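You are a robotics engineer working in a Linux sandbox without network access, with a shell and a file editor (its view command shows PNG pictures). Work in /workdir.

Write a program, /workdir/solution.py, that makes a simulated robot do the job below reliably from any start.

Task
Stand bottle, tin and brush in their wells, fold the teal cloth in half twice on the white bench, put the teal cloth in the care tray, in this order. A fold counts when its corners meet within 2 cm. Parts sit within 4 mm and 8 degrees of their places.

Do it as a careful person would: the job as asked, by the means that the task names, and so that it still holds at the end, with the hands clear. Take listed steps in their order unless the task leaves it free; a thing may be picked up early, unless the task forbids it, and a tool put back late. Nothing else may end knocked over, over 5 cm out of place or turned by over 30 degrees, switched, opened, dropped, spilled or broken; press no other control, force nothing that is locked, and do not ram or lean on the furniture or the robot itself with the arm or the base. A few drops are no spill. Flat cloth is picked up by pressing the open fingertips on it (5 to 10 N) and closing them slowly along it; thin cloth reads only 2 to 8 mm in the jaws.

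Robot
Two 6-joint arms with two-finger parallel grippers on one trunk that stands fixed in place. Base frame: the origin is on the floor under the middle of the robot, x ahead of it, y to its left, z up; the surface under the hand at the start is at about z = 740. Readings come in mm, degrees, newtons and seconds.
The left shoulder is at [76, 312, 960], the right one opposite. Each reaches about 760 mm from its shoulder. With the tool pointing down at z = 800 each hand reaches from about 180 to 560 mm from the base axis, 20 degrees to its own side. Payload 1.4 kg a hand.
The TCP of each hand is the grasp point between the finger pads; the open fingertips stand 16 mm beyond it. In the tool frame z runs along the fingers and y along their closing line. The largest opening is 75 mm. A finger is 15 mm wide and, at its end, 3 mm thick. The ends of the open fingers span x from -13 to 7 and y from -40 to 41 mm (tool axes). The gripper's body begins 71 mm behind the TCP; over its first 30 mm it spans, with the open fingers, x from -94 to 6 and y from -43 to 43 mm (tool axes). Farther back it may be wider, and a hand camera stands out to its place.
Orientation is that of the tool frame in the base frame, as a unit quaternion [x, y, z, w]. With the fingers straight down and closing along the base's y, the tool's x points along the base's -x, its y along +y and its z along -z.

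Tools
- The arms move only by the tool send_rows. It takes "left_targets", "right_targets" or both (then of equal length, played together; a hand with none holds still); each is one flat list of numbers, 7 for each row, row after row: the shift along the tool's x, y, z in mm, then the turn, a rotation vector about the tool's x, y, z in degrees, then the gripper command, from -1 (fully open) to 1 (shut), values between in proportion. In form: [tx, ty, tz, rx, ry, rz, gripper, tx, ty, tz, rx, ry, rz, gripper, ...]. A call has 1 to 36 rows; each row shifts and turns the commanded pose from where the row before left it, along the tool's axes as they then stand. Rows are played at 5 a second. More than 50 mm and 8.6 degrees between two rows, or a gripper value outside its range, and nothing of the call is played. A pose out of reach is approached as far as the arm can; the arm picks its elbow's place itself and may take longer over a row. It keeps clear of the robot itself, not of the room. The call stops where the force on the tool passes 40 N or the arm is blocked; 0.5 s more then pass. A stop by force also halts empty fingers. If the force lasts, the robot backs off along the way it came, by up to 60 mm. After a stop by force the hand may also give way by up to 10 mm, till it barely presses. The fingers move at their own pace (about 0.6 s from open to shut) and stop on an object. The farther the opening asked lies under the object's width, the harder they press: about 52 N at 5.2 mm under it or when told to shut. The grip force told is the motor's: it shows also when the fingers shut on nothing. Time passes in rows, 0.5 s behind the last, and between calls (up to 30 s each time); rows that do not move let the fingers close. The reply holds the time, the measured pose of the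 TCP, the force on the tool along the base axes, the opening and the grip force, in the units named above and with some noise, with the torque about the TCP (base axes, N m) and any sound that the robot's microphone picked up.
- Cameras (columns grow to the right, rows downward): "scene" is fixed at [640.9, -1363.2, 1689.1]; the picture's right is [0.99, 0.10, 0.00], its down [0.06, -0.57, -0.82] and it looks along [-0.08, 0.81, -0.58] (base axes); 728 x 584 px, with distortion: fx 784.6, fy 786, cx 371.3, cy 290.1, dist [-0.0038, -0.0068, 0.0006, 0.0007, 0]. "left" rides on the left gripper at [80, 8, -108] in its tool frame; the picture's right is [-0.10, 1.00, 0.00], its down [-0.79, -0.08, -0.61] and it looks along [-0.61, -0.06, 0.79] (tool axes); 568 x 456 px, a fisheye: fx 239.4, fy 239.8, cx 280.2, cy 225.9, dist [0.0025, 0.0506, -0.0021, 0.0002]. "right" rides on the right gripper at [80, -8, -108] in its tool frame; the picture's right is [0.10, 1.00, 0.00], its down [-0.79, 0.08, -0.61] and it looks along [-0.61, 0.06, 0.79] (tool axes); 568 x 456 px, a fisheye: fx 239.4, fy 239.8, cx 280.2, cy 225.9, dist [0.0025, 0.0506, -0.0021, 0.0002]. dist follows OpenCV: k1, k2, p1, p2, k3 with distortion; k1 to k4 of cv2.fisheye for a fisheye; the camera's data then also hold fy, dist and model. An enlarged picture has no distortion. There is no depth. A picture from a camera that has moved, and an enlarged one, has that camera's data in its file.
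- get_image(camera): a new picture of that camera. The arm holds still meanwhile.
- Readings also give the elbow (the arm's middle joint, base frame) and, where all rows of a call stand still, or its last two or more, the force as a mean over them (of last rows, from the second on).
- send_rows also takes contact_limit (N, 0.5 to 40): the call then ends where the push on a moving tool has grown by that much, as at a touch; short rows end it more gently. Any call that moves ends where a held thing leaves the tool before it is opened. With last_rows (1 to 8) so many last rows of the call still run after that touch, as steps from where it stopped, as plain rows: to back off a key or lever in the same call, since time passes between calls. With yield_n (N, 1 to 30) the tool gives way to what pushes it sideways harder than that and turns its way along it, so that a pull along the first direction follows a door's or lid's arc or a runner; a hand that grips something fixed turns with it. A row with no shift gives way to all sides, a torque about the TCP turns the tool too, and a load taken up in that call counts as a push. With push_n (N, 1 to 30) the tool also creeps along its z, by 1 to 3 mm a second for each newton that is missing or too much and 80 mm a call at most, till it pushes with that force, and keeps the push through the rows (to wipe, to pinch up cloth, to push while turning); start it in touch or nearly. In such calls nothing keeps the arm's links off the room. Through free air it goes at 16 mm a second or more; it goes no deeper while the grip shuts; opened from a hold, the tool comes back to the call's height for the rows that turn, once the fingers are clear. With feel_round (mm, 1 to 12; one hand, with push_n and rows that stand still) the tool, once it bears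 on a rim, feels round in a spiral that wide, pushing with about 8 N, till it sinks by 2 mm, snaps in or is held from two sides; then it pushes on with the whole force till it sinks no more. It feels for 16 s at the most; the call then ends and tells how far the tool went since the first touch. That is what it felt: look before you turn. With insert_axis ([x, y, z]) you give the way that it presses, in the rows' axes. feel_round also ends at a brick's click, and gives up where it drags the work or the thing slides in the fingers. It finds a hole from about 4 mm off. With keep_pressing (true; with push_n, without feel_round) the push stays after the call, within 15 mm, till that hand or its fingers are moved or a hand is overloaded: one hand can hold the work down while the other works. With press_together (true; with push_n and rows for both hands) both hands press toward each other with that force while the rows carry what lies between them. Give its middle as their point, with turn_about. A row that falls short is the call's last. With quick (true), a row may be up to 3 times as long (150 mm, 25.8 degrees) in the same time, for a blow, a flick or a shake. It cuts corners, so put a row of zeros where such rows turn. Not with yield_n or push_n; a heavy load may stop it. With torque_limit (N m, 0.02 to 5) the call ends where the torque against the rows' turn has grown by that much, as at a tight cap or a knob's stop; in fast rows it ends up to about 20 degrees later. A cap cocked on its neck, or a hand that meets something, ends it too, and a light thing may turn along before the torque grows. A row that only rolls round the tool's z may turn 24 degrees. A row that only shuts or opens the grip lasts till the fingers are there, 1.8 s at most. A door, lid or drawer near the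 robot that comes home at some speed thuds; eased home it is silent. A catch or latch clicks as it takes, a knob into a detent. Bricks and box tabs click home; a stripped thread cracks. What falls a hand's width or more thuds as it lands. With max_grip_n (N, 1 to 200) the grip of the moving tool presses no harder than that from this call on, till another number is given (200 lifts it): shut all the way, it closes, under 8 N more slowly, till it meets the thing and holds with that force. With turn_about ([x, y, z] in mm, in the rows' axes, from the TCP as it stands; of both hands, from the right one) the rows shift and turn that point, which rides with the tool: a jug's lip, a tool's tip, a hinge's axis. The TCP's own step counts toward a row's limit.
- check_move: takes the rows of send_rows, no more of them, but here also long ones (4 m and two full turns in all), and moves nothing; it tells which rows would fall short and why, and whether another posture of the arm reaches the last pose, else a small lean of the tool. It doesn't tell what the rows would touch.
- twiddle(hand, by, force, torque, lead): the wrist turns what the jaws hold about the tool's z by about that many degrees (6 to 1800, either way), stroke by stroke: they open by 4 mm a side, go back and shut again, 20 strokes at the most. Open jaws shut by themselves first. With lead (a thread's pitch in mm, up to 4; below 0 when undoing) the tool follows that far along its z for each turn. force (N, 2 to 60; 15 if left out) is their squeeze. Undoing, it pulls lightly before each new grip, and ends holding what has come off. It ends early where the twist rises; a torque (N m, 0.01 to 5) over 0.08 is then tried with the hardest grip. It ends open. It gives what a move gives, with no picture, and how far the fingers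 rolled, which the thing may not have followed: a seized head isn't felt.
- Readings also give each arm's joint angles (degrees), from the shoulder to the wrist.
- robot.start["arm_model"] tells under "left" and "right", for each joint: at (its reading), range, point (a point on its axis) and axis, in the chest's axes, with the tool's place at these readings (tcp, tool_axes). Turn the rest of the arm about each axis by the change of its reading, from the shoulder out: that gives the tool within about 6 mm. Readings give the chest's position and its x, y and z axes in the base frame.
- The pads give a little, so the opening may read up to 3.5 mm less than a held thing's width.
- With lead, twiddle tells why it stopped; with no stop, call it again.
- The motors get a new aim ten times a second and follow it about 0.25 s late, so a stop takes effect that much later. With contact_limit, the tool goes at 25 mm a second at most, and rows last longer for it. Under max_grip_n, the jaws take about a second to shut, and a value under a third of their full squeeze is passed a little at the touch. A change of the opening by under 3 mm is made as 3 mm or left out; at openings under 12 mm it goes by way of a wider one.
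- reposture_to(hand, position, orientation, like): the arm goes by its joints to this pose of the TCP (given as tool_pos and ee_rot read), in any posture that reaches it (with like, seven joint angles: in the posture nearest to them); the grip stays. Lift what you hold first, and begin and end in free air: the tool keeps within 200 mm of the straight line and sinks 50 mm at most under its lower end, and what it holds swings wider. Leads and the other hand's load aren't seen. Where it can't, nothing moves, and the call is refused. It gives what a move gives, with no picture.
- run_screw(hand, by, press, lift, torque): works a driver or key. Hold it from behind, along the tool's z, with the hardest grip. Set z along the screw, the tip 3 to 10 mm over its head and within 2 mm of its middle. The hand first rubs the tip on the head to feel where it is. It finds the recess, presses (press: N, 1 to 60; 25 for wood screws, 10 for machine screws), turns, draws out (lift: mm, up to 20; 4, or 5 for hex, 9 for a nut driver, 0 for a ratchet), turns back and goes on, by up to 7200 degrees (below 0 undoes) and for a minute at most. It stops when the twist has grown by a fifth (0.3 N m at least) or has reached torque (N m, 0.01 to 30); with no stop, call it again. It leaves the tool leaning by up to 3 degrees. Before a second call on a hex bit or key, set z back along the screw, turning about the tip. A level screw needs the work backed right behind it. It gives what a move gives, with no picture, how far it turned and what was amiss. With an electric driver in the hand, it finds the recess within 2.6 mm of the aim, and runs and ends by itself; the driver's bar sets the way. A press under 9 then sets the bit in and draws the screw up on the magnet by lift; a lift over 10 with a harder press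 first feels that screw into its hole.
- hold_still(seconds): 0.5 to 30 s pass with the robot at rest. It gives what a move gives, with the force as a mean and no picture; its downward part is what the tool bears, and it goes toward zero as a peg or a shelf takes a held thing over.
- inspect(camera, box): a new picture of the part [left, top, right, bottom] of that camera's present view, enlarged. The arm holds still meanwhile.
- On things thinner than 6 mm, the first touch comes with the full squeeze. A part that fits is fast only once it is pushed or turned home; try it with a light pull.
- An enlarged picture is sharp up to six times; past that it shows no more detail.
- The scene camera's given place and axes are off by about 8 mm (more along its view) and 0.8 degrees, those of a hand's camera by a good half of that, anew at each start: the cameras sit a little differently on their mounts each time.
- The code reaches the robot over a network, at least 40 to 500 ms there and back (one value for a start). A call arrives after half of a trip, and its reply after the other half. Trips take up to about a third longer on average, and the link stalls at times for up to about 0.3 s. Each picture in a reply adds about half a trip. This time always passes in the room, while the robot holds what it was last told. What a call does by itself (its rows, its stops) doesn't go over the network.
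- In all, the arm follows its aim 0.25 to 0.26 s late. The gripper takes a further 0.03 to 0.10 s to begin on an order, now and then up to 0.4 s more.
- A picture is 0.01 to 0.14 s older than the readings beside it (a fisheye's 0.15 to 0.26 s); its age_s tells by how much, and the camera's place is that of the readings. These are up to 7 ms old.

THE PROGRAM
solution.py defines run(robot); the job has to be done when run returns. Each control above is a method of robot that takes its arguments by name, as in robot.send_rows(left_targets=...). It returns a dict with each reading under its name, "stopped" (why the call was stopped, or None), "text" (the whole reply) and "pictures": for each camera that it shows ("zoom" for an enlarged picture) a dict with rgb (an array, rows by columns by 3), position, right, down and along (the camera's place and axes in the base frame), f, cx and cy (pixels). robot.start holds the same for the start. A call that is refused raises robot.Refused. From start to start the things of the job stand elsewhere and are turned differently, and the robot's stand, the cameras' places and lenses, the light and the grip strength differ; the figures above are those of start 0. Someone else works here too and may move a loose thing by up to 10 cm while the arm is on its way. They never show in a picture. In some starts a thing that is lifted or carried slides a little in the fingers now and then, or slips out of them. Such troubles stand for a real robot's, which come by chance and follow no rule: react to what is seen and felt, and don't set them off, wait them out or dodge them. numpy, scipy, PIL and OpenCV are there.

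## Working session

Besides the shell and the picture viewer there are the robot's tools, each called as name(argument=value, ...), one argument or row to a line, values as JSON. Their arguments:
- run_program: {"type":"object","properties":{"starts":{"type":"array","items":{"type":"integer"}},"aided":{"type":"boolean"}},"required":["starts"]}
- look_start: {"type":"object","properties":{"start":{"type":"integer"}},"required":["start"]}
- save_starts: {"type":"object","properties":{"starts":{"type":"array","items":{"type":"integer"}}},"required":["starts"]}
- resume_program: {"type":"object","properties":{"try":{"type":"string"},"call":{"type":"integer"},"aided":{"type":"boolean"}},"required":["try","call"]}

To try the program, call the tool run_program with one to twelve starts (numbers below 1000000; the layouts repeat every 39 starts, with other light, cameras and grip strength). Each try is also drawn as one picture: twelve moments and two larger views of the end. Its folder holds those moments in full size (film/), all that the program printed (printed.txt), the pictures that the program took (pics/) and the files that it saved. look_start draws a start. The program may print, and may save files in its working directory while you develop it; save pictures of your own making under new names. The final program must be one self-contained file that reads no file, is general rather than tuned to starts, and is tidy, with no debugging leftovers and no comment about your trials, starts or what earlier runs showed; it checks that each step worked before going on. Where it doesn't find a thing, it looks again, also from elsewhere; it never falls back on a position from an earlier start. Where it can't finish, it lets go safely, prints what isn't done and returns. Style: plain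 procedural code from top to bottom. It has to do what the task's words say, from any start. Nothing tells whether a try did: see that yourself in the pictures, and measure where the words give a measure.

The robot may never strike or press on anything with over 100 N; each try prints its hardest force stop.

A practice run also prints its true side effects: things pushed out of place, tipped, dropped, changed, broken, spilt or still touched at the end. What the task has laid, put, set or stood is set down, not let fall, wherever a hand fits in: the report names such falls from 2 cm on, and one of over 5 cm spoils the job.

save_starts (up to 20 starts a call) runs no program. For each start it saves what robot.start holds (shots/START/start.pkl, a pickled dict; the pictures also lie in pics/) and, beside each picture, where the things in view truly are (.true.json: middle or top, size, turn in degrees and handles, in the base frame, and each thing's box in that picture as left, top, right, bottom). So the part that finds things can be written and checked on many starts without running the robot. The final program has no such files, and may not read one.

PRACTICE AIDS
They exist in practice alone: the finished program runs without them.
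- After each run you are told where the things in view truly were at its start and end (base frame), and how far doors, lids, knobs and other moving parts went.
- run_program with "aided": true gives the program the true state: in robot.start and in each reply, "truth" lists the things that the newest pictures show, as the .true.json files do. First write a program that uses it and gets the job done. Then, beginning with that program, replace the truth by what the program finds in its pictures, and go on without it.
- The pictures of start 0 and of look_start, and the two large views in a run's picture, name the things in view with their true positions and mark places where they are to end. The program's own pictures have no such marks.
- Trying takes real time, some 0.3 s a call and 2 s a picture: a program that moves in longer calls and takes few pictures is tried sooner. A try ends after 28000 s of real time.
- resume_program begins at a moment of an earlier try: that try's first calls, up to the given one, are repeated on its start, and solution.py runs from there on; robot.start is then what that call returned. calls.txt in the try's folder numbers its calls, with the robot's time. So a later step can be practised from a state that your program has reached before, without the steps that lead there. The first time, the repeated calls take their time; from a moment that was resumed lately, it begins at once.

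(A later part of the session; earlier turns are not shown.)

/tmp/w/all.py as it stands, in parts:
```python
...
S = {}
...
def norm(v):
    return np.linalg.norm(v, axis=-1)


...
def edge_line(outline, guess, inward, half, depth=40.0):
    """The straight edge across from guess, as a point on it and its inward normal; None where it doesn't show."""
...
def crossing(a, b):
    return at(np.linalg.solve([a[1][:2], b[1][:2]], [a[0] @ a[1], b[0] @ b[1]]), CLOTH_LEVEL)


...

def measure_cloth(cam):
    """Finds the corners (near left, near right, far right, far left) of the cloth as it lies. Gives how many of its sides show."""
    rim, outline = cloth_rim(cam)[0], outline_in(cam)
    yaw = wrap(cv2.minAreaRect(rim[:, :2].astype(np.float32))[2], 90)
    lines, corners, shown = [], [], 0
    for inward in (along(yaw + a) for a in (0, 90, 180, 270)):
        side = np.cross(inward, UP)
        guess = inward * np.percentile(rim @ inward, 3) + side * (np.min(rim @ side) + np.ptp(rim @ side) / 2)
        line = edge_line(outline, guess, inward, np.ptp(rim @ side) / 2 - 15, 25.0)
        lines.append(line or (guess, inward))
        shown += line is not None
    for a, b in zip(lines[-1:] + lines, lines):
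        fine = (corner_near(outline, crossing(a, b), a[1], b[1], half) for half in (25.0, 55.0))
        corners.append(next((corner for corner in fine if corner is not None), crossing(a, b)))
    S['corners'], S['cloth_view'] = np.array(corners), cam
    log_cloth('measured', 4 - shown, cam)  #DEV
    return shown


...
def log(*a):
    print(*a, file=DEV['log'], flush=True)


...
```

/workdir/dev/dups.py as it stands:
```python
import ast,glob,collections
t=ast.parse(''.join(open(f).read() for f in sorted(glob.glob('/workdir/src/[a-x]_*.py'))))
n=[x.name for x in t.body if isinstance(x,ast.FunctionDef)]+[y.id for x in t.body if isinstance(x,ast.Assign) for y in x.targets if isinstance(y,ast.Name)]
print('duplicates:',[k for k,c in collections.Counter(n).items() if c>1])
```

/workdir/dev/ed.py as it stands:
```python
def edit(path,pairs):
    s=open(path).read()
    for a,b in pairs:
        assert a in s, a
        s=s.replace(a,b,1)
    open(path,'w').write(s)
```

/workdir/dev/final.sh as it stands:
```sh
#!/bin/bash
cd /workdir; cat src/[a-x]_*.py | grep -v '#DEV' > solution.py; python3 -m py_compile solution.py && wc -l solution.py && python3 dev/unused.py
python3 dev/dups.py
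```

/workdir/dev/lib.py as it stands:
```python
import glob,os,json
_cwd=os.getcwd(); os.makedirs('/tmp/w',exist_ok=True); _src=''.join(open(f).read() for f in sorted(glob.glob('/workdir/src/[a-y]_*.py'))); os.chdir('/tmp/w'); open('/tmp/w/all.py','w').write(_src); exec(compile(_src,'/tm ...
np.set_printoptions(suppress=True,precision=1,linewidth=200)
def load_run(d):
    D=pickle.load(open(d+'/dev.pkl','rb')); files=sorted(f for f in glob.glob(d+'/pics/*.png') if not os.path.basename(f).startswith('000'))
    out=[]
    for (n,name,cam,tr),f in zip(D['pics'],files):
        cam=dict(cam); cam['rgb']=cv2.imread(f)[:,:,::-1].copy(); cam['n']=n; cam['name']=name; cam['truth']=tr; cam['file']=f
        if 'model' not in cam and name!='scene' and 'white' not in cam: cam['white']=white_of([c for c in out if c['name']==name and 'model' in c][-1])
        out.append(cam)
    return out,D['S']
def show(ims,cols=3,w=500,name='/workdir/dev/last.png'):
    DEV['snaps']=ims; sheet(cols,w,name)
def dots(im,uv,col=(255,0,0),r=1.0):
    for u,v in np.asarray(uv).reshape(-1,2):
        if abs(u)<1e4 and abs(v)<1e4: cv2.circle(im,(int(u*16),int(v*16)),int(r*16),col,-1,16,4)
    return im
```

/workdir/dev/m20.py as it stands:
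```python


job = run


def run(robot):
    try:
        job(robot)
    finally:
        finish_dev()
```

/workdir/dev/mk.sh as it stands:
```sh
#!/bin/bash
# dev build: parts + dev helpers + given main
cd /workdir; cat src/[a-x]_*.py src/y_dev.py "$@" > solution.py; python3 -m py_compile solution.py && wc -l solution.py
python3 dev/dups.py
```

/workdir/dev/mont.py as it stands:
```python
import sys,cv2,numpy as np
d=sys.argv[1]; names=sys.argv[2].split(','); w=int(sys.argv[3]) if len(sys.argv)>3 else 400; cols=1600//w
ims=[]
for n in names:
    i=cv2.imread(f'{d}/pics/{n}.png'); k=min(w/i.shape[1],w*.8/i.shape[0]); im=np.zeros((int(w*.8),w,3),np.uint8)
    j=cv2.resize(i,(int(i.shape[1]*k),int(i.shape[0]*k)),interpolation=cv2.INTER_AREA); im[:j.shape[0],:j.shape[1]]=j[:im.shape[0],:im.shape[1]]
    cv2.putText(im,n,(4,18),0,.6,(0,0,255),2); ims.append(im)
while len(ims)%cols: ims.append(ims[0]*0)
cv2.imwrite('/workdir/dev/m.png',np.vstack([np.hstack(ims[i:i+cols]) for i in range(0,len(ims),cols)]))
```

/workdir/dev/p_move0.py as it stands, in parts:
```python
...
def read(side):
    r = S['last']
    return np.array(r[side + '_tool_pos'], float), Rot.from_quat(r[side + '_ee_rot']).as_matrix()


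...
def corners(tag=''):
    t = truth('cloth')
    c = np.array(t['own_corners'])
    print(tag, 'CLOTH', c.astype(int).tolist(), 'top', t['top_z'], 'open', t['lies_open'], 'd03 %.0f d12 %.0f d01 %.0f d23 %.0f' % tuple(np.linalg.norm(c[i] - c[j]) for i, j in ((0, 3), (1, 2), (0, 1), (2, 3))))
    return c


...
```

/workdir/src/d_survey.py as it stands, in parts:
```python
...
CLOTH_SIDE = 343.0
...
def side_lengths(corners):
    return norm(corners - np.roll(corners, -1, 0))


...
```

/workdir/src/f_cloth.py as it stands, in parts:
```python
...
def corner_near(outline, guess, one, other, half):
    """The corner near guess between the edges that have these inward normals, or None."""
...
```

View /workdir/dev/m.png

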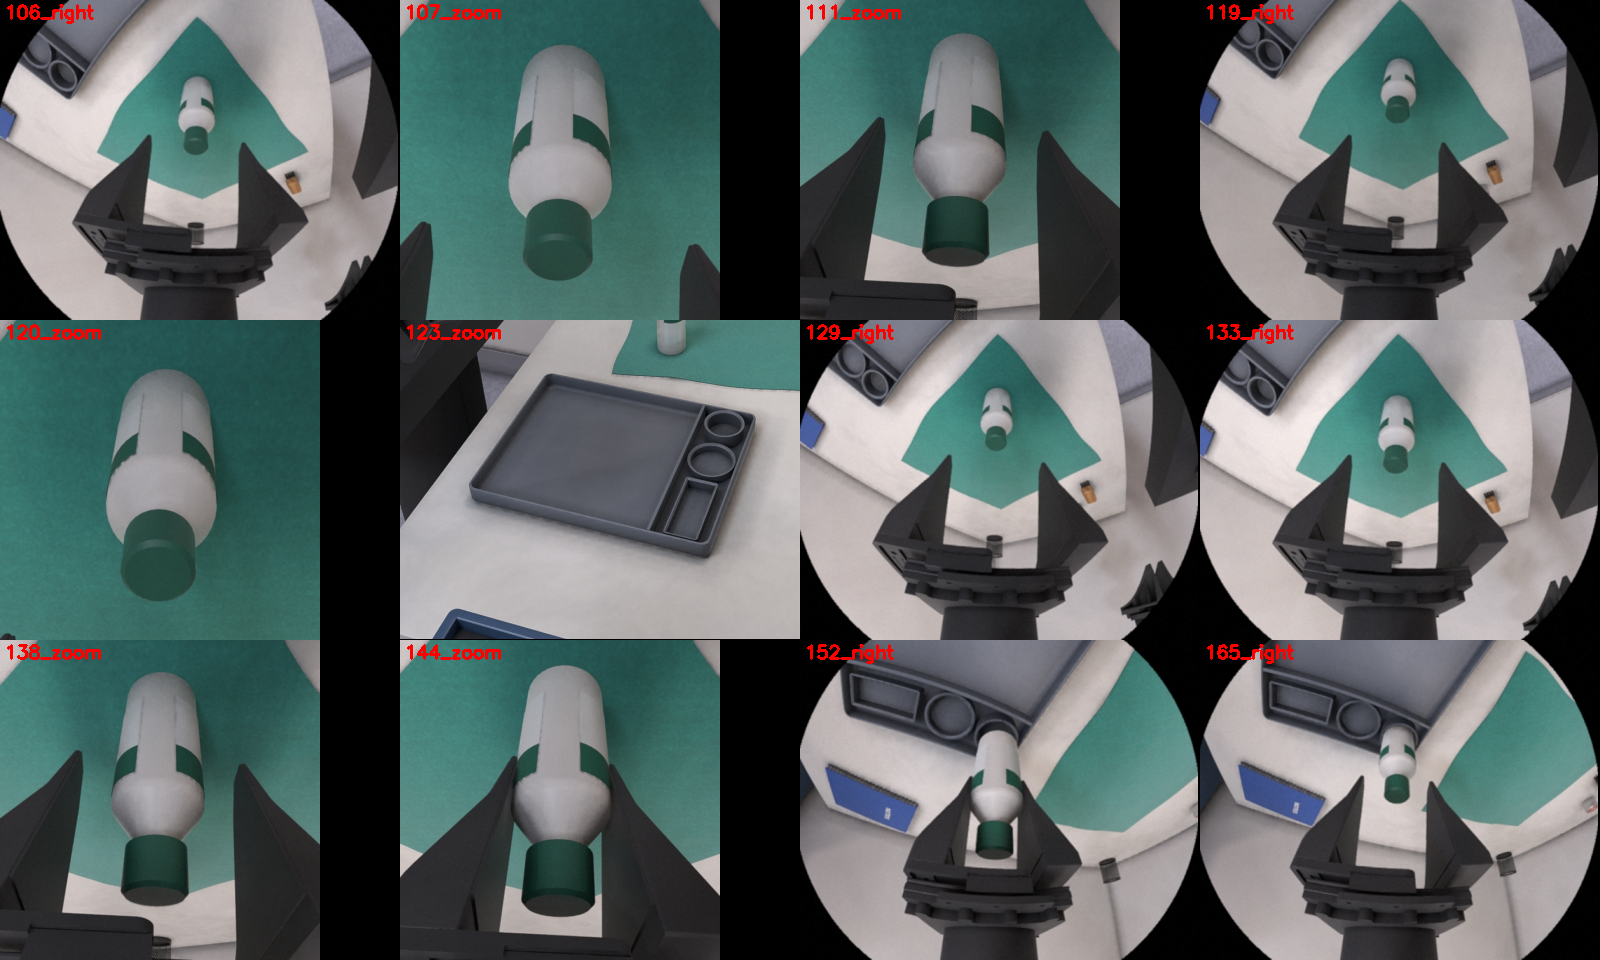

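```bash
cd /workdir && dev/mk.sh dev/m20.py
```

```text
2440 solution.py
duplicates: []
```

run_program(
  starts=[2020],
  aided=true,
)

```text
start 2020: the program ran to its end; ended at 544 s after 389 calls; force stops 0; side effects: none; picture: runs/092_start2020/film.png
truly, at the start (base frame, mm): polish bottle middle [504.0, 446.0, 797.0], turned -155.0 degrees; wax tin middle [379.0, 519.0, 756.0], turned 102.0 degrees; upholstery brush middle [320.0, 422.0, 758.0], turned -87.0 degrees; teal cloth middle [465.0, 178.0, 741.0], its own corners [[260.0, 321.0, 741.0], [323.0, -16.0, 741.0], [660.0, 40.0, 741.0], [597.0, 377.0, 741.0]], 100% lying open; white bench top [545.0, 135.0, 740.0], turned -90.0 degrees; care tray top [361.0, -175.0, 744.0], turned -90.0 degrees; care tray middle [395.0, -175.0, 752.0], turned -90.0 degrees
truly, at the end (base frame, mm): polish bottle middle [506.0, -93.0, 801.0], turned 135.0 degrees; wax tin middle [506.0, -153.0, 760.0], turned 55.0 degrees; upholstery brush middle [505.0, -234.0, 762.0], turned -90.0 degrees; teal cloth middle [399.0, 240.0, 745.0], its own corners [[477.0, 324.0, 742.0], [478.0, 328.0, 743.0], [479.0, 317.0, 747.0], [467.0, 325.0, 741.0]], 27% lying open; white bench top [545.0, 135.0, 740.0], turned -90.0 degrees; care tray top [361.0, -175.0, 744.0], turned -90.0 degrees; care tray middle [395.0, -175.0, 752.0], turned -90.0 degrees
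Not done: fold it in half again; put it in the tray
```

```bash
cd /workdir && dev/final.sh >/dev/null; cmp solution.py dev/final_v2.py; d=$(ls -d runs/092_*); grep -n "TEXT\|force\|fell short\|blocked\|left the" $d/log.txt | cut -c1-260 | head -20; wc -l $d/calls.txt; diff <(cut -d' ' -f1,4 $d/calls.txt) <(cut -d' ' -f1,4 runs/091_start2020/calls.txt) | head -3
```

```text
389 runs/092_start2020/calls.txt
63,64c63,64
< 63 inspect
< 64 send_rows
```

```bash
cd /workdir && tail -45 runs/092_start2020/log.txt | cut -c1-230; ls runs/092_start2020/pics | grep png | tail -12 | tr '\n' ' '
```

```text
  #360 t510.2 l n8 p[456.4 306.  776.6] d[ 4.7 -0.7  8. ] dR[ 0.  -1.1  0.1] F[-6.  -0.7  0.1] w23.4 g0.1  
  #361 t511.3 l n1 p[456.9 305.9 776.7] d[ 5.2 -0.8  8.1] dR[ 0.  -1.1  0.1] F[-2.4 -0.3  1. ] w23.4 g0.0  
  #362 t512.3 l n1 p[456.9 305.9 776.7] d[ 5.2 -0.8  8.1] dR[ 0.  -1.1  0.1] F[-2.8  0.6  1.4] w23.4 g0.1  
  #363 t513.4 l n1 p[456.4 306.1 771.4] d[ 4.7 -0.6  8.3] dR[ 0.  -0.8  0.1] F[-0.2 -0.1  0.8] w23.4 g0.1  
  #364 t514.5 l n1 p[452.5 306.5 764.3] d[ 4.7 -0.6  8.4] dR[ 0.1 -1.  -0.3] F[-8.1  0.1  1.6] w23.4 g0.1  
  #365 t515.5 l n1 p[452.6 306.8 763.8] d[ 5.5 -0.3  9. ] dR[ 0.  -1.4 -0.4] F[-1.6 -0.7 -0.4] w23.4 g0.2  
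  #366 t516.6 l n1 p[452.8 306.8 763.3] d[ 6.4 -0.1  9.2] dR[ 0.  -1.6 -0.1] F[-2.9  0.1  1.6] w23.4 g0.4  
  #367 t518.8 l n7 p[453.4 306.6 760.8] d[ 7.  -0.3  6.7] dR[ 0.  -1.7 -0.1] F[-0.9 -1.1  6.3] w23.4 g0.6 {'push_n': 8} 
  #368 t520.3 l n3 p[450.6 306.6 765. ] d[ -2.8   0.  -19.8] dR[-0.1  0.9  0. ] F[ 2.4 -0.4 -1.1] w23.4 g0.1  
  #369 t521.6 l n2 p[449.1 306.5 775.8] d[ -4.3  -0.1 -20.9] dR[-0.1  1.3  0. ] F[ 1.2  0.1 -1.6] w23.4 g0.1  
  #370 t523.1 l n3 p[448.4 306.3 809.9] d[-0.5 -0.2 -1.1] dR[ 0.   0.3 -0.2] F[-2.  -0.1 -2.8] w23.4 g0.1  
  #371 t524.5 l n1 p[448.9 306.7 809.9] d[-0.1  0.2 -1.1] dR[-0.1  0.3 -0.1] F[ 0.1 -0.2 -1.3] w74.5 g0.1  
  #372 t526.8 l n7 p[388.7 257.3 867.4] d[2.9 1.8 1.4] dR[ 0.  -0.4  0. ] F[ 6.9  0.7 -1.5] w74.5 g0.2  
  #373 t527.9 l n1 p[389.1 257.5 867. ] d[3.3 2.  1. ] dR[ 0.  -0.4  0. ] F[2.5 0.3 0. ] w74.5 g0.0  
  #374 picture left 
  #375 t530.5 l n6 p[ 322.2  300.7 1002.5] d[2.2 0.7 2.6] dR[ 0.4 -0.6  0. ] F[ 4.9 -1.2  2.2] w74.5 g0.0  
  #376 picture scene 
  #377 picture scene zoom
measured 2 [[308, 375], [309, 152], [484, 161], [470, 376]] [222.9 175.9 215.8 162.4]
   TRUE [[473, 325, 742], [474, 329, 743], [475, 318, 747], [463, 326, 741]] top 776.0 open 0.27 d03 10 d12 12 d01 4 d23 16 d02 9 d13 12
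  #378 picture scene 
  #379 picture scene zoom
measured 2 [[308, 375], [309, 152], [484, 161], [470, 376]] [222.9 175.8 215.8 162.5]
   TRUE [[473, 325, 742], [474, 329, 743], [475, 318, 747], [463, 326, 741]] top 776.0 open 0.27 d03 10 d12 12 d01 4 d23 16 d02 9 d13 12
  #380 t534.5 l n4 p[ 251.6  300.7 1003. ] d[1.6 0.7 3. ] dR[ 0.4 -0.4  0.1] F[ 1.1 -1.1  0.5] w74.5 g0.1  
  #380 t534.5 r n4 p[ 293.6 -408.  1002.5] d[-2.   1.8  2.5] dR[ 0.2 -0.3  0.2] F[-1.9  0.9 -0.8] w23.8 g0.1  
  #381 picture scene 
  #382 picture scene zoom
measured 2 [[308, 375], [309, 152], [484, 161], [471, 376]] [222.9 175.7 215.8 162.5]
   TRUE [[473, 325, 742], [474, 329, 743], [475, 318, 747], [463, 326, 741]] top 776.0 open 0.27 d03 10 d12 12 d01 4 d23 16 d02 9 d13 12
  #383 t537.2 l n4 p[ 292.6  409.6 1000.7] d[-3.1 -0.2  0.8] dR[ 0.2  0.2 -0.4] F[-2.6 -2.9 -2.7] w74.5 g0.0  
  #383 t537.2 r n4 p[ 234.7 -381.6 1002.1] d[ 2.5 -1.3  2.1] dR[ 0.1 -0.2  0.2] F[ 0.3 -0.9  0.4] w23.8 g0.0  
  #384 picture scene 
  #385 picture scene zoom
measured 2 [[308, 375], [309, 152], [484, 161], [470, 376]] [223.  175.8 215.9 162.4]
   TRUE [[473, 325, 742], [474, 329, 743], [475, 318, 747], [463, 326, 741]] top 776.0 open 0.27 d03 10 d12 12 d01 4 d23 16 d02 9 d13 12
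  #386 t540.7 l n7 p[ 296.3  190.3 1000.7] d[0.6 0.2 0.6] dR[-0.2 -0.1  0. ] F[ 1.2 -0.1  1.8] w74.5 g0.2  
  #386 t540.7 r n7 p[ 232.  -220.  1001.4] d[-0.2 -0.3  1.4] dR[ 0.3 -0.1 -0.2] F[4.1 0.7 2.1] w23.8 g0.0  
  #387 picture scene 
  #388 picture scene zoom
measured 2 [[308, 375], [309, 152], [484, 161], [470, 376]] [223.  175.9 216.  162.4]
   TRUE [[473, 325, 742], [474, 329, 743], [475, 318, 747], [463, 326, 741]] top 776.0 open 0.27 d03 10 d12 12 d01 4 d23 16 d02 9 d13 12
  #389 t543.6 l n4 p[ 319.4  301.2 1000.6] d[-0.6  1.2  0.7] dR[ 0.4 -0.2 -0.1] F[ 0.9 -1.3  0.8] w74.5 g0.1  
  #389 t543.6 r n4 p[ 318.4 -299.4 1000.4] d[-1.5  0.6  0.4] dR[-0.2 -0.1  0.4] F[-2.9  0.8 -1.2] w23.8 g0.1  
real time 874.0742692947388
398_zoom.png 416_left.png 418_scene.png 419_zoom.png 420_scene.png 421_zoom.png 423_scene.png 424_zoom.png 426_scene.png 427_zoom.png 429_scene.png 430_zoom.png 
```

```bash
cd /workdir && ls runs/092_start2020/pics | grep png | tail -24 | tr '\n' ' '; grep -n "measured\|TRUE" runs/092_start2020/log.txt | head -12 | cut -c1-200; sed -n '/#33[0-9] /,/#360 /p' runs/092_start2020/log.txt | cut -c1-170 | head -50
```

```text
346_zoom.png 348_left.png 349_right.png 366_zoom.png 367_zoom.png 369_scene.png 370_zoom.png 374_zoom.png 375_left.png 390_zoom.png 392_left.png 395_zoom.png 398_zoom.png 416_left.png 418_scene.png 419_zoom.png 420_scene.png 421_zoom.png 423_scene.png 424_zoom.png 426_scene.png 427_zoom.png 429_scene.png 430_zoom.png 374:   TRUE [[256, 321, 741], [322, -16, 741], [658, 42, 741], [593, 379, 741]] top 742.0 open 1.0 d03 342 d12 341 d01 343 d23 343 d02 489 d13 479
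379:measured 0 [[256, 320], [321, -16], [658, 41], [593, 379]] [343.9 341.8 344.1 341.9]
380:   TRUE [[256, 321, 741], [322, -16, 741], [658, 42, 741], [593, 379, 741]] top 742.0 open 1.0 d03 342 d12 341 d01 343 d23 343 d02 489 d13 479
419:   TRUE [[225, 338, 861], [224, 1, 861], [474, -10, 741], [475, 333, 741]] top 877.0 open 0.81 d03 277 d12 278 d01 337 d23 343 d02 445 d13 433
428:   TRUE [[401, 329, 787], [412, -5, 791], [478, -11, 741], [468, 333, 741]] top 807.0 open 0.53 d03 81 d12 83 d01 334 d23 344 d02 351 d13 347
441:   TRUE [[467, 329, 754], [480, -7, 756], [487, -11, 741], [464, 332, 741]] top 761.0 open 0.52 d03 14 d12 17 d01 336 d23 344 d02 341 d13 340
467:measured 0 [[298, 325], [318, -24], [485, -9], [467, 335]] [350.8 166.8 345.5 169. ]
468:   TRUE [[470, 329, 750], [484, -6, 752], [487, -11, 741], [464, 332, 741]] top 761.0 open 0.53 d03 11 d12 12 d01 335 d23 344 d02 340 d13 339
496:   TRUE [[470, 323, 750], [465, 100, 831], [451, 90, 807], [464, 326, 741]] top 842.0 open 0.35 d03 11 d12 30 d01 237 d23 246 d02 241 d13 243
507:   TRUE [[473, 325, 741], [471, 329, 742], [476, 317, 751], [464, 326, 741]] top 776.0 open 0.27 d03 9 d12 16 d01 5 d23 18 d02 13 d13 8
528:measured 2 [[308, 375], [309, 152], [484, 161], [470, 376]] [222.9 175.9 215.8 162.4]
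529:   TRUE [[473, 325, 742], [474, 329, 743], [475, 318, 747], [463, 326, 741]] top 776.0 open 0.27 d03 10 d12 12 d01 4 d23 16 d02 9 d13 12
  #330 picture scene zoom
measured 0 [[298, 325], [318, -24], [485, -9], [467, 335]] [350.8 166.8 345.5 169. ]
   TRUE [[470, 329, 750], [484, -6, 752], [487, -11, 741], [464, 332, 741]] top 761.0 open 0.53 d03 11 d12 12 d01 335 d23 344 d02 340 d13 339
  #331 t464.8 l n1 p[ 321.1  298.7 1002.7] d[ 0.6 -0.9  1.8] dR[ 0.2 -0.1  0. ] F[1.3 0.1 0.7] w74.9 g0.0  
  #332 t469.0 l n16 p[402.4   3.8 807.4] d[ 1.3 -0.3  4.9] dR[-0.2 -0.3  0.2] F[-9.6  7.6 -0.2] w74.9 g0.0  
  #333 t470.0 l n1 p[403.    3.7 807.3] d[ 1.5 -0.3  3.2] dR[-0.3 -0.2  0.3] F[-1.9  1.3  0.3] w74.9 g0.0  
  #334 picture scene zoom
STILL 319 0 0
  #335 picture left 
edge [ 0.3 -5.3  0. ]
  #336 t472.4 l n1 p[402.8   3.7 806.9] d[ 1.3 -0.3  2.9] dR[-0.2 -0.2  0.3] F[-3.   2.8 -0.3] w45.8 g0.2  
  #337 t473.9 l n3 p[403.   -0.1 766.1] d[1.6 1.6 4.6] dR[-0.3 -0.   0.1] F[-5.7  4.9  0.6] w45.8 g0.2  
  #338 t474.9 l n1 p[402.9  -1.8 762.9] d[2.8 1.3 5.2] dR[-0.6 -0.1  0.1] F[-0.9 -0.1  2.1] w46.2 g0.6  
  #339 t476.1 l n1 p[402.7  -2.2 763.1] d[3.8 0.8 6.7] dR[-0.4 -0.1  0.1] F[ 2.  -0.2  2.2] w45.8 g0.3  
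  #340 t477.1 l n1 p[402.6  -2.3 763.2] d[4.8 0.3 8.2] dR[-0.4 -0.3  0.1] F[ 8.  -5.5  1.6] w45.8 g0.1  
  #341 t479.4 l n7 p[402.5  -1.9 761.8] d[4.7 0.7 6.8] dR[-0.4 -0.3  0.1] F[2.6 0.1 8.6] w45.8 g0.4 {'push_n': 10} 
pressed [(array([ 1.1, -0.2,  4.3]), array([-0.1, -0.1, -0. ]))]
  #342 t482.5 l n11 p[403.   14.4 761.4] d[  2.5 -15.2  -0.8] dR[-3.2 -0.9  0.1] F[-8.7  3.  13.7] w6.3 g24.2 {'push_n': 10} 
PINCH [(6.3, 24.2, 4.9)] [np.float64(34.1)]
  #343 t484.4 l n3 p[403.   17.9 762.5] d[  0.    3.5 -22.7] dR[0.9 0.1 0.1] F[ 1.3 -1.6  6.1] w4.5 g54.0  
  #344 t485.7 l n2 p[400.6  21.7 763.6] d[ -2.4   7.4 -33.5] dR[1.8 0.6 0.1] F[ 2.4 -1.7  0.7] w4.5 g54.0  
  #345 t487.0 l n2 p[395.4  27.5 766.6] d[-5.2  5.9 -8.8] dR[1.5 1.3 0. ] F[ 2.4 -1.8 -2.7] w4.5 g53.6  
  #346 t488.4 l n2 p[394.9  28.1 778.9] d[-5.6  6.5 -8.4] dR[1.7 1.4 0. ] F[-7.5  4.3 -1. ] w4.5 g54.0  
  #347 t489.7 l n2 p[395.   28.9 800.4] d[ 0.3  0.8 -0.6] dR[ 0.4  0.  -0.2] F[-5.3  4.8 -0.5] w4.5 g53.8  
  #348 t491.0 l n2 p[403.4  45.  817.6] d[1.9 1.1 1.7] dR[ 0.8 -0.8  0.1] F[ 3.3 -3.  -1. ] w4.5 g53.7  
  #349 picture scene zoom
LIFT 95 4.4
  #350 t494.0 l n8 p[399.6 131.  838.8] d[2.1 0.4 2.9] dR[ 0.9 -0.3  0.2] F[ 2.1 -1.5  0. ] w4.5 g54.3  
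  #351 picture left 
dragged2 [480.4 332.3 741.5] (array([387.2, 317.2, 741.5]), array([ 0.1, -1. , -0. ])) [467.7 325.1 740. ]
   TRUE [[470, 323, 750], [465, 100, 831], [451, 90, 807], [464, 326, 741]] top 842.0 open 0.35 d03 11 d12 30 d01 237 d23 246 d02 241 d13 243
SCENE [470.9 324.7 749. ] 80.84796796738101
  #352 t497.6 l n11 p[395.2 280.2 769.8] d[4.8 2.  8.9] dR[ 1.  -1.2  0.1] F[ 1.2 -0.4  1.8] w4.5 g54.3  
landed [  6.  -35.8  13.9]
  #353 t498.6 l n1 p[392.6 280.6 767.5] d[3.9 2.3 8.2] dR[ 0.9 -0.8 -0.2] F[-4.6  0.   2.6] w4.5 g53.6  
release [393.6 280.7 751.5] 4.5
  #354 picture scene zoom
  #355 t500.4 l n1 p[392.9 279.5 767.7] d[4.2 1.2 8.3] dR[ 0.4 -1.  -0.2] F[-2.   0.5  1.3] w23.4 g0.1  
  #356 t504.5 l n16 p[391.5 326.4 808.3] d[ 3.1 -0.8  2.3] dR[ 0.1 -0.7 -0.1] F[-0.6 -1.1 -2. ] w23.4 g0.1  
  #357 picture scene zoom
stroked2
   TRUE [[473, 325, 741], [471, 329, 742], [476, 317, 751], [464, 326, 741]] top 776.0 open 0.27 d03 9 d12 16 d01 5 d23 18 d02 13 d13 8
  #358 t506.7 l n4 p[407.8 302.3 776.9] d[5.9 0.8 8.3] dR[-0.1 -1.2 -0.2] F[0.2 0.9 1.4] w23.4 g0.1  
  #359 t507.8 l n1 p[402.  302.1 768.9] d[4.9 1.4 7.5] dR[-0.1 -1.1 -0.3] F[-2.6  0.1  1. ] w23.4 g0.0  
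  #360 t510.2 l n8 p[456.4 306.  776.6] d[ 4.7 -0.7  8. ] dR[ 0.  -1.1  0.1] F[-6.  -0.7  0.1] w23.4 g0.1  
```

```bash
cd /workdir && python3 dev/mont.py runs/092_start2020 392_left,395_zoom,398_zoom,416_left,419_zoom,418_scene 530
```

```text
(no output)
```

View /workdir/dev/m.png

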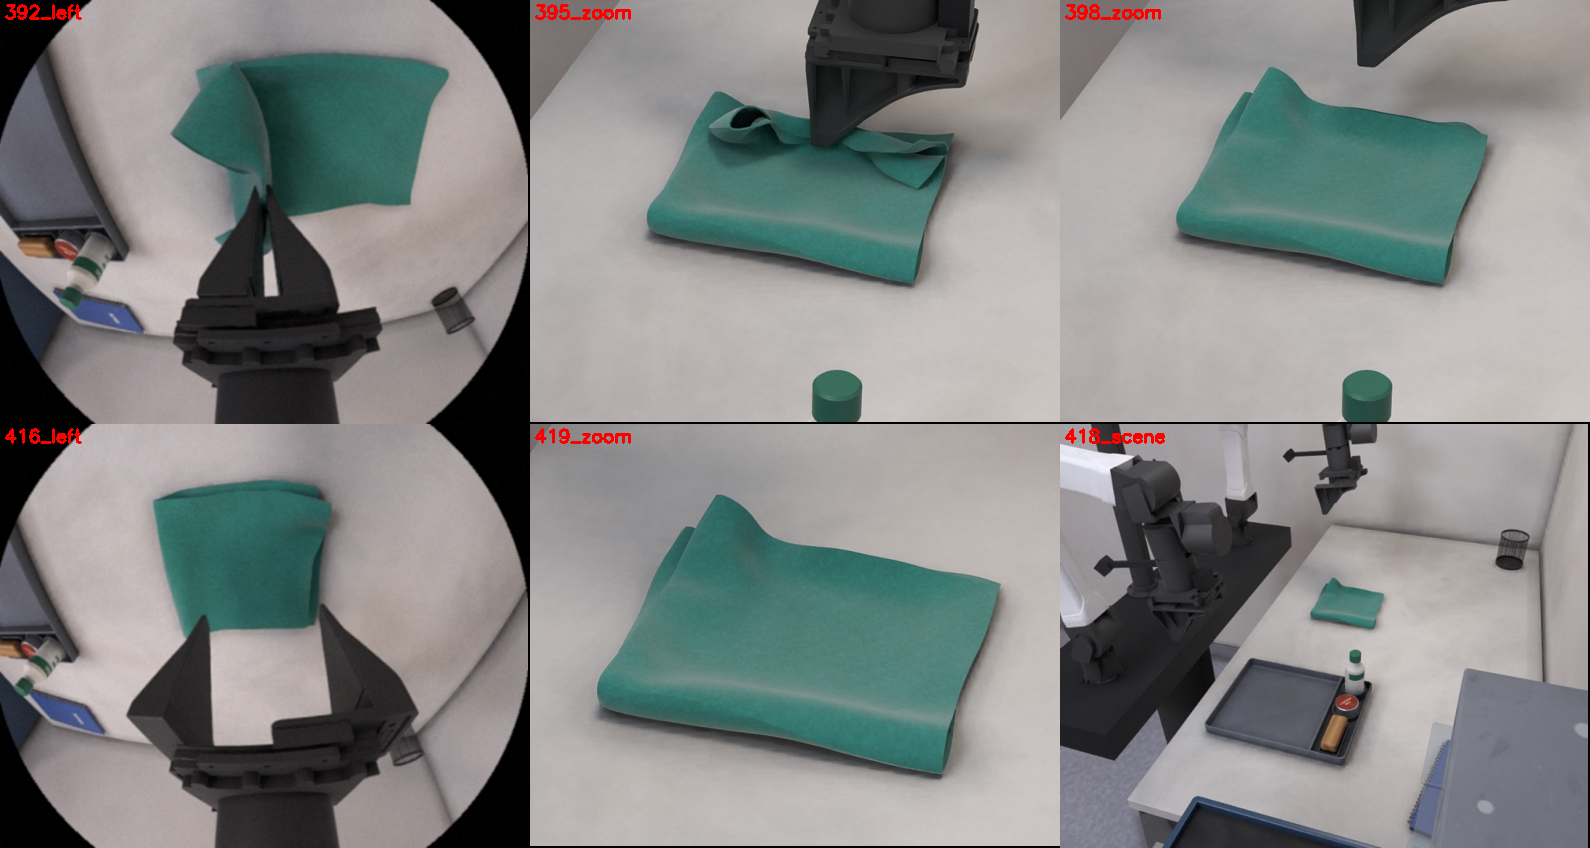

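```bash
cd /workdir && grep -n "measured" src/f_cloth.py; cat > dev/a82.py <<'E'
exec(open('/workdir/dev/lib.py').read())
import re
out=[]
for d in sorted(glob.glob('runs/0[5-9]*')):
    if not os.path.exists(d+'/dev.pkl') or not os.path.exists(d+'/log.txt'): continue
    L=open(d+'/log.txt').read().split('\n'); want={}
    for i,l in enumerate(L):
        if l.startswith('measured'):
            prev=[m for m in (re.match(r'\s+#(\d+) picture scene zoom',x) for x in L[max(0,i-4):i]) if m]
            if prev: want[int(prev[-1].group(1))]=l
    if not want: continue
    try: cams,St=load_run(d)
    except Exception as e: print(d,e); continue
    for c in cams:
        if c['n'] in want and c['name']=='scene' and c['file'].endswith('zoom.png'):
            c=dict(c); c['rgb']=None
            out.append((d,c,{k:St[k] for k in ('things','tray') if k in St},want[c['n']]))
pickle.dump(out,open('/tmp/meas.pkl','wb')); print(len(out))
E
python3 dev/a82.py | tail -3
```

```text
63:    log_cloth('measured', 4 - shown, cam)  #DEV
87:    """The points well inside the folded cloth at which a loose flap showed when it was measured."""
214:    """Whether the scene camera sees no cloth outside the place where it was measured."""
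236:    """Takes the hands to a little over the edges that they are to pinch. Gives whether they got there and the cloth still lies as measured."""
297
```

```bash
cd /workdir && cat > dev/a83.py <<'E'
exec(open('/workdir/dev/lib.py').read())
import sys, inspect as I
log_cloth=lambda *a: None
M=pickle.load(open('/tmp/meas.pkl','rb'))
src=I.getsource(measure_cloth)
new=src.replace("def measure_cloth(","def measure2(").replace(
"""        guess = inward * np.percentile(rim @ inward, 3) + side * (np.min(rim @ side) + np.ptp(rim @ side) / 2)
        line = edge_line(outline, guess, inward, np.ptp(rim @ side) / 2 - 15, 25.0)
        lines.append(line or (guess, inward))
""","""        guesses = [inward * np.percentile(rim @ inward, part) + side * (np.min(rim @ side) + np.ptp(rim @ side) / 2) for part in (3, 15)]
        line = next(filter(None, (edge_line(outline, guess, inward, np.ptp(rim @ side) / 2 - 15, 25.0) for guess in guesses)), None)
        lines.append(line or (guesses[0], inward))
""")
assert new!=src; exec(new)
def folds(shown):
    for f,(shape,least) in enumerate((([1,1],3),([1,.5],3),([.5,.5],2))):
        e=side_lengths(S['corners'])-CLOTH_SIDE*np.tile(shape,2)
        if shown>=least and e.min()>-30 and np.sort(e)[2]<30 and e.max()<60: return f
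part=int(sys.argv[1]); st=[]
for k,(d,c,St,l) in enumerate(M):
    if k%2!=part: continue
    c=dict(c); c['rgb']=cv2.imread(c['file'])[:,:,::-1].copy(); S.update(St)
    a=measure_cloth(c); fa=folds(a); ca=S['corners'].copy()
    b=measure2(c); fb=folds(b); cb=S['corners'].copy()
    if fa==2: st.append(np.sort(side_lengths(ca)-171.5))
    if fa is None or fb is None or norm(ca-cb).max()>1: print(d[5:],c['n'],a,fa,side_lengths(ca).round(),'|',b,fb,side_lengths(cb).round(),os.path.basename(c['file']),flush=True)
st=np.array(st); print(len(st),np.percentile(st,[0,50,90,100],axis=0))
E
(OMP_NUM_THREADS=1 python3 dev/a83.py 0 > /tmp/o0 & OMP_NUM_THREADS=1 python3 dev/a83.py 1 >/tmp/o1; wait); cat /tmp/o0 /tmp/o1 | cut -c1-160
```

```text
056_start113 123 2 2 [188. 174. 178. 167.] | 3 2 [190. 174. 178. 170.] 144_zoom.png
056_start74 121 2 2 [213. 176. 180. 159.] | 3 2 [163. 176. 180. 164.] 140_zoom.png
058_start74 130 2 2 [178. 174. 179. 143.] | 3 2 [177. 174. 179. 160.] 153_zoom.png
058_start9 129 2 2 [191. 174. 180. 165.] | 3 2 [192. 174. 180. 166.] 155_zoom.png
062_start0 350 2 2 [180. 174. 163. 170.] | 3 2 [183. 174. 163. 171.] 386_zoom.png
063_start21 401 2 2 [177. 170. 166. 159.] | 3 2 [182. 170. 166. 159.] 440_zoom.png
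063_start28 278 4 None [311. 341. 345. 327.] | 4 None [311. 341. 345. 327.] 313_zoom.png
072_start46 379 2 2 [169. 171. 169. 156.] | 3 2 [220. 171. 165. 171.] 419_zoom.png
081_start1033 289 3 None [390. 343. 390. 343.] | 4 0 [340. 342. 345. 343.] 326_zoom.png
081_start1033 294 3 None [390. 343. 390. 343.] | 4 0 [340. 342. 345. 343.] 331_zoom.png
092_start2020 377 2 None [223. 176. 216. 162.] | 3 2 [223. 176. 172. 173.] 419_zoom.png
092_start2020 382 2 None [223. 176. 216. 163.] | 3 2 [223. 176. 172. 173.] 424_zoom.png
092_start2020 388 2 None [223. 176. 216. 162.] | 3 2 [223. 176. 172. 173.] 430_zoom.png
50 [[-28.9 -10.   -4.   -0.3]
 [ -8.1  -2.    1.4  16.6]
 [ -3.    2.5   6.4  30.4]
 [  0.2   4.3  20.8  47. ]]
056_start9 132 2 2 [182. 176. 182. 163.] | 3 2 [180. 176. 182. 164.] 157_zoom.png
062_start37 267 3 None [250. 338. 308. 329.] | 3 None [250. 338. 308. 329.] 298_zoom.png
063_start24 357 2 2 [188. 175. 166. 169.] | 3 2 [199. 175. 165. 172.] 399_zoom.png
063_start28 275 2 None [345. 316. 334. 300.] | 2 None [345. 316. 334. 300.] 310_zoom.png
063_start28 281 4 None [311. 341. 345. 327.] | 4 None [311. 341. 345. 327.] 316_zoom.png
072_start82 395 2 2 [175. 173. 171. 162.] | 3 2 [175. 173. 171. 165.] 438_zoom.png
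081_start1009 367 2 2 [212. 173. 171. 171.] | 3 2 [215. 173. 171. 175.] 411_zoom.png
081_start1033 291 3 None [390. 343. 390. 343.] | 4 0 [340. 342. 345. 343.] 328_zoom.png
081_start1033 297 3 None [386. 343. 386. 343.] | 4 0 [340. 342. 345. 343.] 334_zoom.png
081_start44 373 2 2 [179. 169. 170. 163.] | 3 2 [218. 169. 169. 167.] 413_zoom.png
092_start2020 379 2 None [223. 176. 216. 162.] | 3 2 [223. 176. 172. 173.] 421_zoom.png
092_start2020 385 2 None [223. 176. 216. 162.] | 3 2 [224. 176. 172. 173.] 427_zoom.png
41 [[-22.1  -7.9  -3.6  -0.7]
 [ -7.1  -2.7   1.   12.5]
 [ -3.7   2.2   5.8  30.9]
 [ -1.    4.1  10.2  40.6]]
```

```bash
cd /workdir && python3 - <<'E'
s=open('dev/a83.py').read()
s=s.replace('''assert new!=src''','''new=new.replace("for corner in fine if corner is not None)","for corner in fine if corner is not None and norm(corner - crossing(a, b)) < 22)")
assert new!=src''')
open('dev/a83.py','w').write(s)
E
(OMP_NUM_THREADS=1 python3 dev/a83.py 0 > /tmp/o0 & OMP_NUM_THREADS=1 python3 dev/a83.py 1 >/tmp/o1; wait); cat /tmp/o0 /tmp/o1 | grep zoom | cut -c1-160
```

```text
056_start109 121 3 2 [192. 175. 178. 159.] | 3 2 [159. 175. 178. 161.] 144_zoom.png
056_start113 123 2 2 [188. 174. 178. 167.] | 3 2 [190. 174. 178. 170.] 144_zoom.png
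056_start35 87 4 1 [358. 170. 344. 163.] | 4 1 [354. 170. 344. 163.] 102_zoom.png
056_start74 121 2 2 [213. 176. 180. 159.] | 3 2 [163. 176. 180. 164.] 140_zoom.png
056_start87 122 3 2 [190. 173. 177. 157.] | 3 2 [164. 173. 177. 163.] 148_zoom.png
058_start70 84 4 1 [361. 169. 347. 164.] | 4 1 [343. 169. 347. 165.] 100_zoom.png
058_start70 128 2 2 [205. 171. 164. 162.] | 3 2 [176. 171. 164. 167.] 150_zoom.png
058_start74 130 2 2 [178. 174. 179. 143.] | 3 2 [177. 174. 179. 160.] 153_zoom.png
058_start9 129 2 2 [191. 174. 180. 165.] | 3 2 [192. 174. 180. 166.] 155_zoom.png
062_start0 350 2 2 [180. 174. 163. 170.] | 3 2 [183. 174. 163. 171.] 386_zoom.png
062_start34 345 3 2 [202. 177. 170. 173.] | 3 2 [175. 177. 170. 172.] 381_zoom.png
062_start4 291 4 1 [367. 169. 346. 164.] | 4 1 [344. 169. 346. 165.] 325_zoom.png
062_start4 343 2 2 [201. 177. 161. 165.] | 3 2 [166. 177. 161. 167.] 379_zoom.png
063_start17 346 3 2 [188. 173. 169. 167.] | 3 2 [163. 173. 169. 169.] 383_zoom.png
063_start21 401 2 2 [177. 170. 166. 159.] | 3 2 [182. 170. 166. 159.] 440_zoom.png
063_start28 278 4 None [311. 341. 345. 327.] | 4 None [311. 341. 345. 327.] 313_zoom.png
063_start36 328 4 1 [360. 169. 345. 165.] | 4 1 [343. 169. 345. 167.] 370_zoom.png
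063_start38 338 4 1 [360. 172. 344. 166.] | 4 1 [340. 172. 344. 167.] 375_zoom.png
063_start43 364 4 1 [360. 170. 346. 166.] | 4 1 [354. 170. 346. 167.] 400_zoom.png
063_start43 419 3 2 [200. 175. 172. 172.] | 3 2 [177. 175. 172. 170.] 457_zoom.png
072_start39 367 2 2 [218. 169. 168. 170.] | 3 2 [184. 169. 168. 165.] 408_zoom.png
072_start42 316 4 1 [360. 169. 350. 169.] | 4 1 [345. 169. 350. 169.] 355_zoom.png
072_start46 319 4 1 [367. 169. 346. 160.] | 4 1 [342. 169. 346. 161.] 356_zoom.png
072_start46 379 2 2 [169. 171. 169. 156.] | 3 2 [186. 171. 165. 168.] 419_zoom.png
072_start59 367 3 2 [204. 171. 169. 171.] | 3 2 [175. 171. 169. 171.] 404_zoom.png
072_start67 372 2 2 [202. 175. 166. 162.] | 3 2 [167. 175. 166. 166.] 413_zoom.png
072_start76 368 3 2 [201. 170. 163. 156.] | 3 2 [178. 170. 163. 161.] 410_zoom.png
081_start1033 289 3 None [390. 343. 390. 343.] | 4 0 [340. 342. 345. 343.] 326_zoom.png
081_start1033 294 3 None [390. 343. 390. 343.] | 4 0 [340. 342. 345. 343.] 331_zoom.png
081_start1033 391 3 2 [207. 192. 174. 144.] | 3 2 [174. 192. 174. 150.] 432_zoom.png
081_start1044 422 3 2 [193. 169. 172. 161.] | 3 2 [168. 169. 172. 166.] 463_zoom.png
081_start1088 376 3 2 [200. 172. 164. 167.] | 3 2 [171. 172. 164. 169.] 416_zoom.png
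081_start1089 392 3 2 [191. 173. 169. 178.] | 3 2 [166. 173. 169. 175.] 434_zoom.png
092_start2020 377 2 None [223. 176. 216. 162.] | 3 2 [187. 176. 172. 175.] 419_zoom.png
092_start2020 382 2 None [223. 176. 216. 163.] | 3 2 [187. 176. 172. 175.] 424_zoom.png
092_start2020 388 2 None [223. 176. 216. 162.] | 3 2 [187. 176. 172. 175.] 430_zoom.png
056_start100 73 4 1 [362. 169. 347. 164.] | 4 1 [343. 169. 347. 166.] 089_zoom.png
056_start35 124 3 2 [181. 174. 178. 159.] | 3 2 [161. 174. 178. 169.] 144_zoom.png
056_start70 73 4 1 [363. 169. 347. 162.] | 4 1 [344. 169. 347. 163.] 086_zoom.png
056_start87 88 4 1 [360. 170. 346. 165.] | 4 1 [346. 170. 346. 166.] 109_zoom.png
056_start9 132 2 2 [182. 176. 182. 163.] | 3 2 [180. 176. 182. 164.] 157_zoom.png
058_start100 84 4 1 [362. 169. 348. 164.] | 4 1 [344. 169. 348. 166.] 103_zoom.png
058_start109 128 3 2 [184. 174. 175. 162.] | 3 2 [159. 174. 175. 170.] 153_zoom.png
058_start22 143 3 2 [181. 174. 177. 153.] | 3 2 [164. 174. 177. 164.] 171_zoom.png
058_start35 142 3 2 [192. 172. 168. 163.] | 3 2 [164. 172. 168. 169.] 166_zoom.png
058_start87 98 4 1 [358. 168. 345. 167.] | 4 1 [342. 168. 345. 169.] 121_zoom.png
062_start10 330 4 1 [361. 169. 347. 166.] | 4 1 [344. 169. 347. 166.] 365_zoom.png
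062_start25 303 4 1 [360. 170. 346. 168.] | 4 1 [345. 170. 346. 170.] 337_zoom.png
062_start30 293 4 1 [362. 169. 348. 166.] | 4 1 [345. 169. 348. 167.] 332_zoom.png
062_start34 303 3 1 [366. 170. 346. 168.] | 4 1 [344. 170. 345. 168.] 337_zoom.png
062_start37 267 3 None [250. 338. 308. 329.] | 3 None [276. 339. 308. 329.] 298_zoom.png
062_start4 352 2 2 [205. 177. 162. 168.] | 3 2 [166. 177. 162. 167.] 388_zoom.png
062_start8 341 3 2 [197. 172. 166. 165.] | 3 2 [171. 172. 166. 167.] 375_zoom.png
063_start17 302 3 1 [361. 169. 346. 166.] | 4 1 [344. 169. 346. 167.] 337_zoom.png
063_start24 357 2 2 [188. 175. 166. 169.] | 3 2 [199. 175. 165. 172.] 399_zoom.png
063_start28 275 2 None [345. 316. 334. 300.] | 2 None [345. 316. 334. 300.] 310_zoom.png
063_start28 281 4 None [311. 341. 345. 327.] | 4 None [311. 341. 345. 327.] 316_zoom.png
063_start32 364 3 2 [201. 180. 166. 171.] | 3 2 [172. 180. 166. 170.] 401_zoom.png
063_start38 382 3 2 [197. 177. 170. 165.] | 3 2 [167. 177. 170. 168.] 421_zoom.png
072_start40 338 4 1 [361. 169. 346. 162.] | 4 1 [343. 169. 346. 164.] 375_zoom.png
072_start42 365 2 2 [207. 172. 170. 167.] | 3 2 [179. 172. 170. 174.] 406_zoom.png
072_start67 325 4 1 [363. 169. 348. 167.] | 4 1 [344. 169. 348. 167.] 364_zoom.png
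072_start82 337 4 1 [365. 170. 345. 167.] | 4 1 [344. 170. 345. 167.] 378_zoom.png
072_start82 395 2 2 [175. 173. 171. 162.] | 3 2 [175. 173. 171. 165.] 438_zoom.png
081_start1003 362 3 2 [186. 172. 168. 149.] | 3 2 [164. 172. 168. 163.] 401_zoom.png
081_start1009 367 2 2 [212. 173. 171. 171.] | 3 2 [178. 173. 171. 170.] 411_zoom.png
081_start1033 291 3 None [390. 343. 390. 343.] | 4 0 [340. 342. 345. 343.] 328_zoom.png
081_start1033 297 3 None [386. 343. 386. 343.] | 4 0 [340. 342. 345. 343.] 334_zoom.png
081_start1055 389 3 2 [181. 173. 173. 154.] | 3 2 [154. 173. 173. 165.] 429_zoom.png
081_start1086 367 2 2 [212. 174. 168. 174.] | 3 2 [173. 174. 168. 172.] 405_zoom.png
081_start1097 325 4 1 [360. 169. 345. 165.] | 4 1 [345. 169. 345. 167.] 359_zoom.png
081_start44 373 2 2 [179. 169. 170. 163.] | 3 2 [176. 169. 169. 169.] 413_zoom.png
092_start2020 379 2 None [223. 176. 216. 162.] | 3 2 [187. 176. 172. 175.] 421_zoom.png
092_start2020 385 2 None [223. 176. 216. 162.] | 3 2 [188. 176. 172. 175.] 427_zoom.png
```

```bash
cd /workdir && python3 - <<'E'
import sys
sys.path.insert(0,'dev'); from ed import edit
edit('src/f_cloth.py', [("""        guess = inward * np.percentile(rim @ inward, 3) + side * (np.min(rim @ side) + np.ptp(rim @ side) / 2)
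        line = edge_line(outline, guess, inward, np.ptp(rim @ side) / 2 - 15, 25.0)
        lines.append(line or (guess, inward))
        shown += line is not None
    for a, b in zip(lines[-1:] + lines, lines):
        fine = (corner_near(outline, crossing(a, b), a[1], b[1], half) for half in (25.0, 55.0))
        corners.append(next((corner for corner in fine if corner is not None), crossing(a, b)))
""","""        guesses = [inward * np.percentile(rim @ inward, part) + side * (np.min(rim @ side) + np.ptp(rim @ side) / 2) for part in (3, 15)]
        line = next(filter(None, (edge_line(outline, guess, inward, np.ptp(rim @ side) / 2 - 15, 25.0) for guess in guesses)), None)
        lines.append(line or (guesses[0], inward))
        shown += line is not None

    # A corner that stands up looks farther out than it is; there the sides' crossing is taken.
    for a, b in zip(lines[-1:] + lines, lines):
        rough = crossing(a, b)
        fine = (corner_near(outline, rough, a[1], b[1], half) for half in (25.0, 55.0))
        corners.append(next((corner for corner in fine if corner is not None and norm(corner - rough) < 22), rough))
""")])
E
dev/mk.sh dev/m20.py
```

```text
2443 solution.py
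duplicates: []
```

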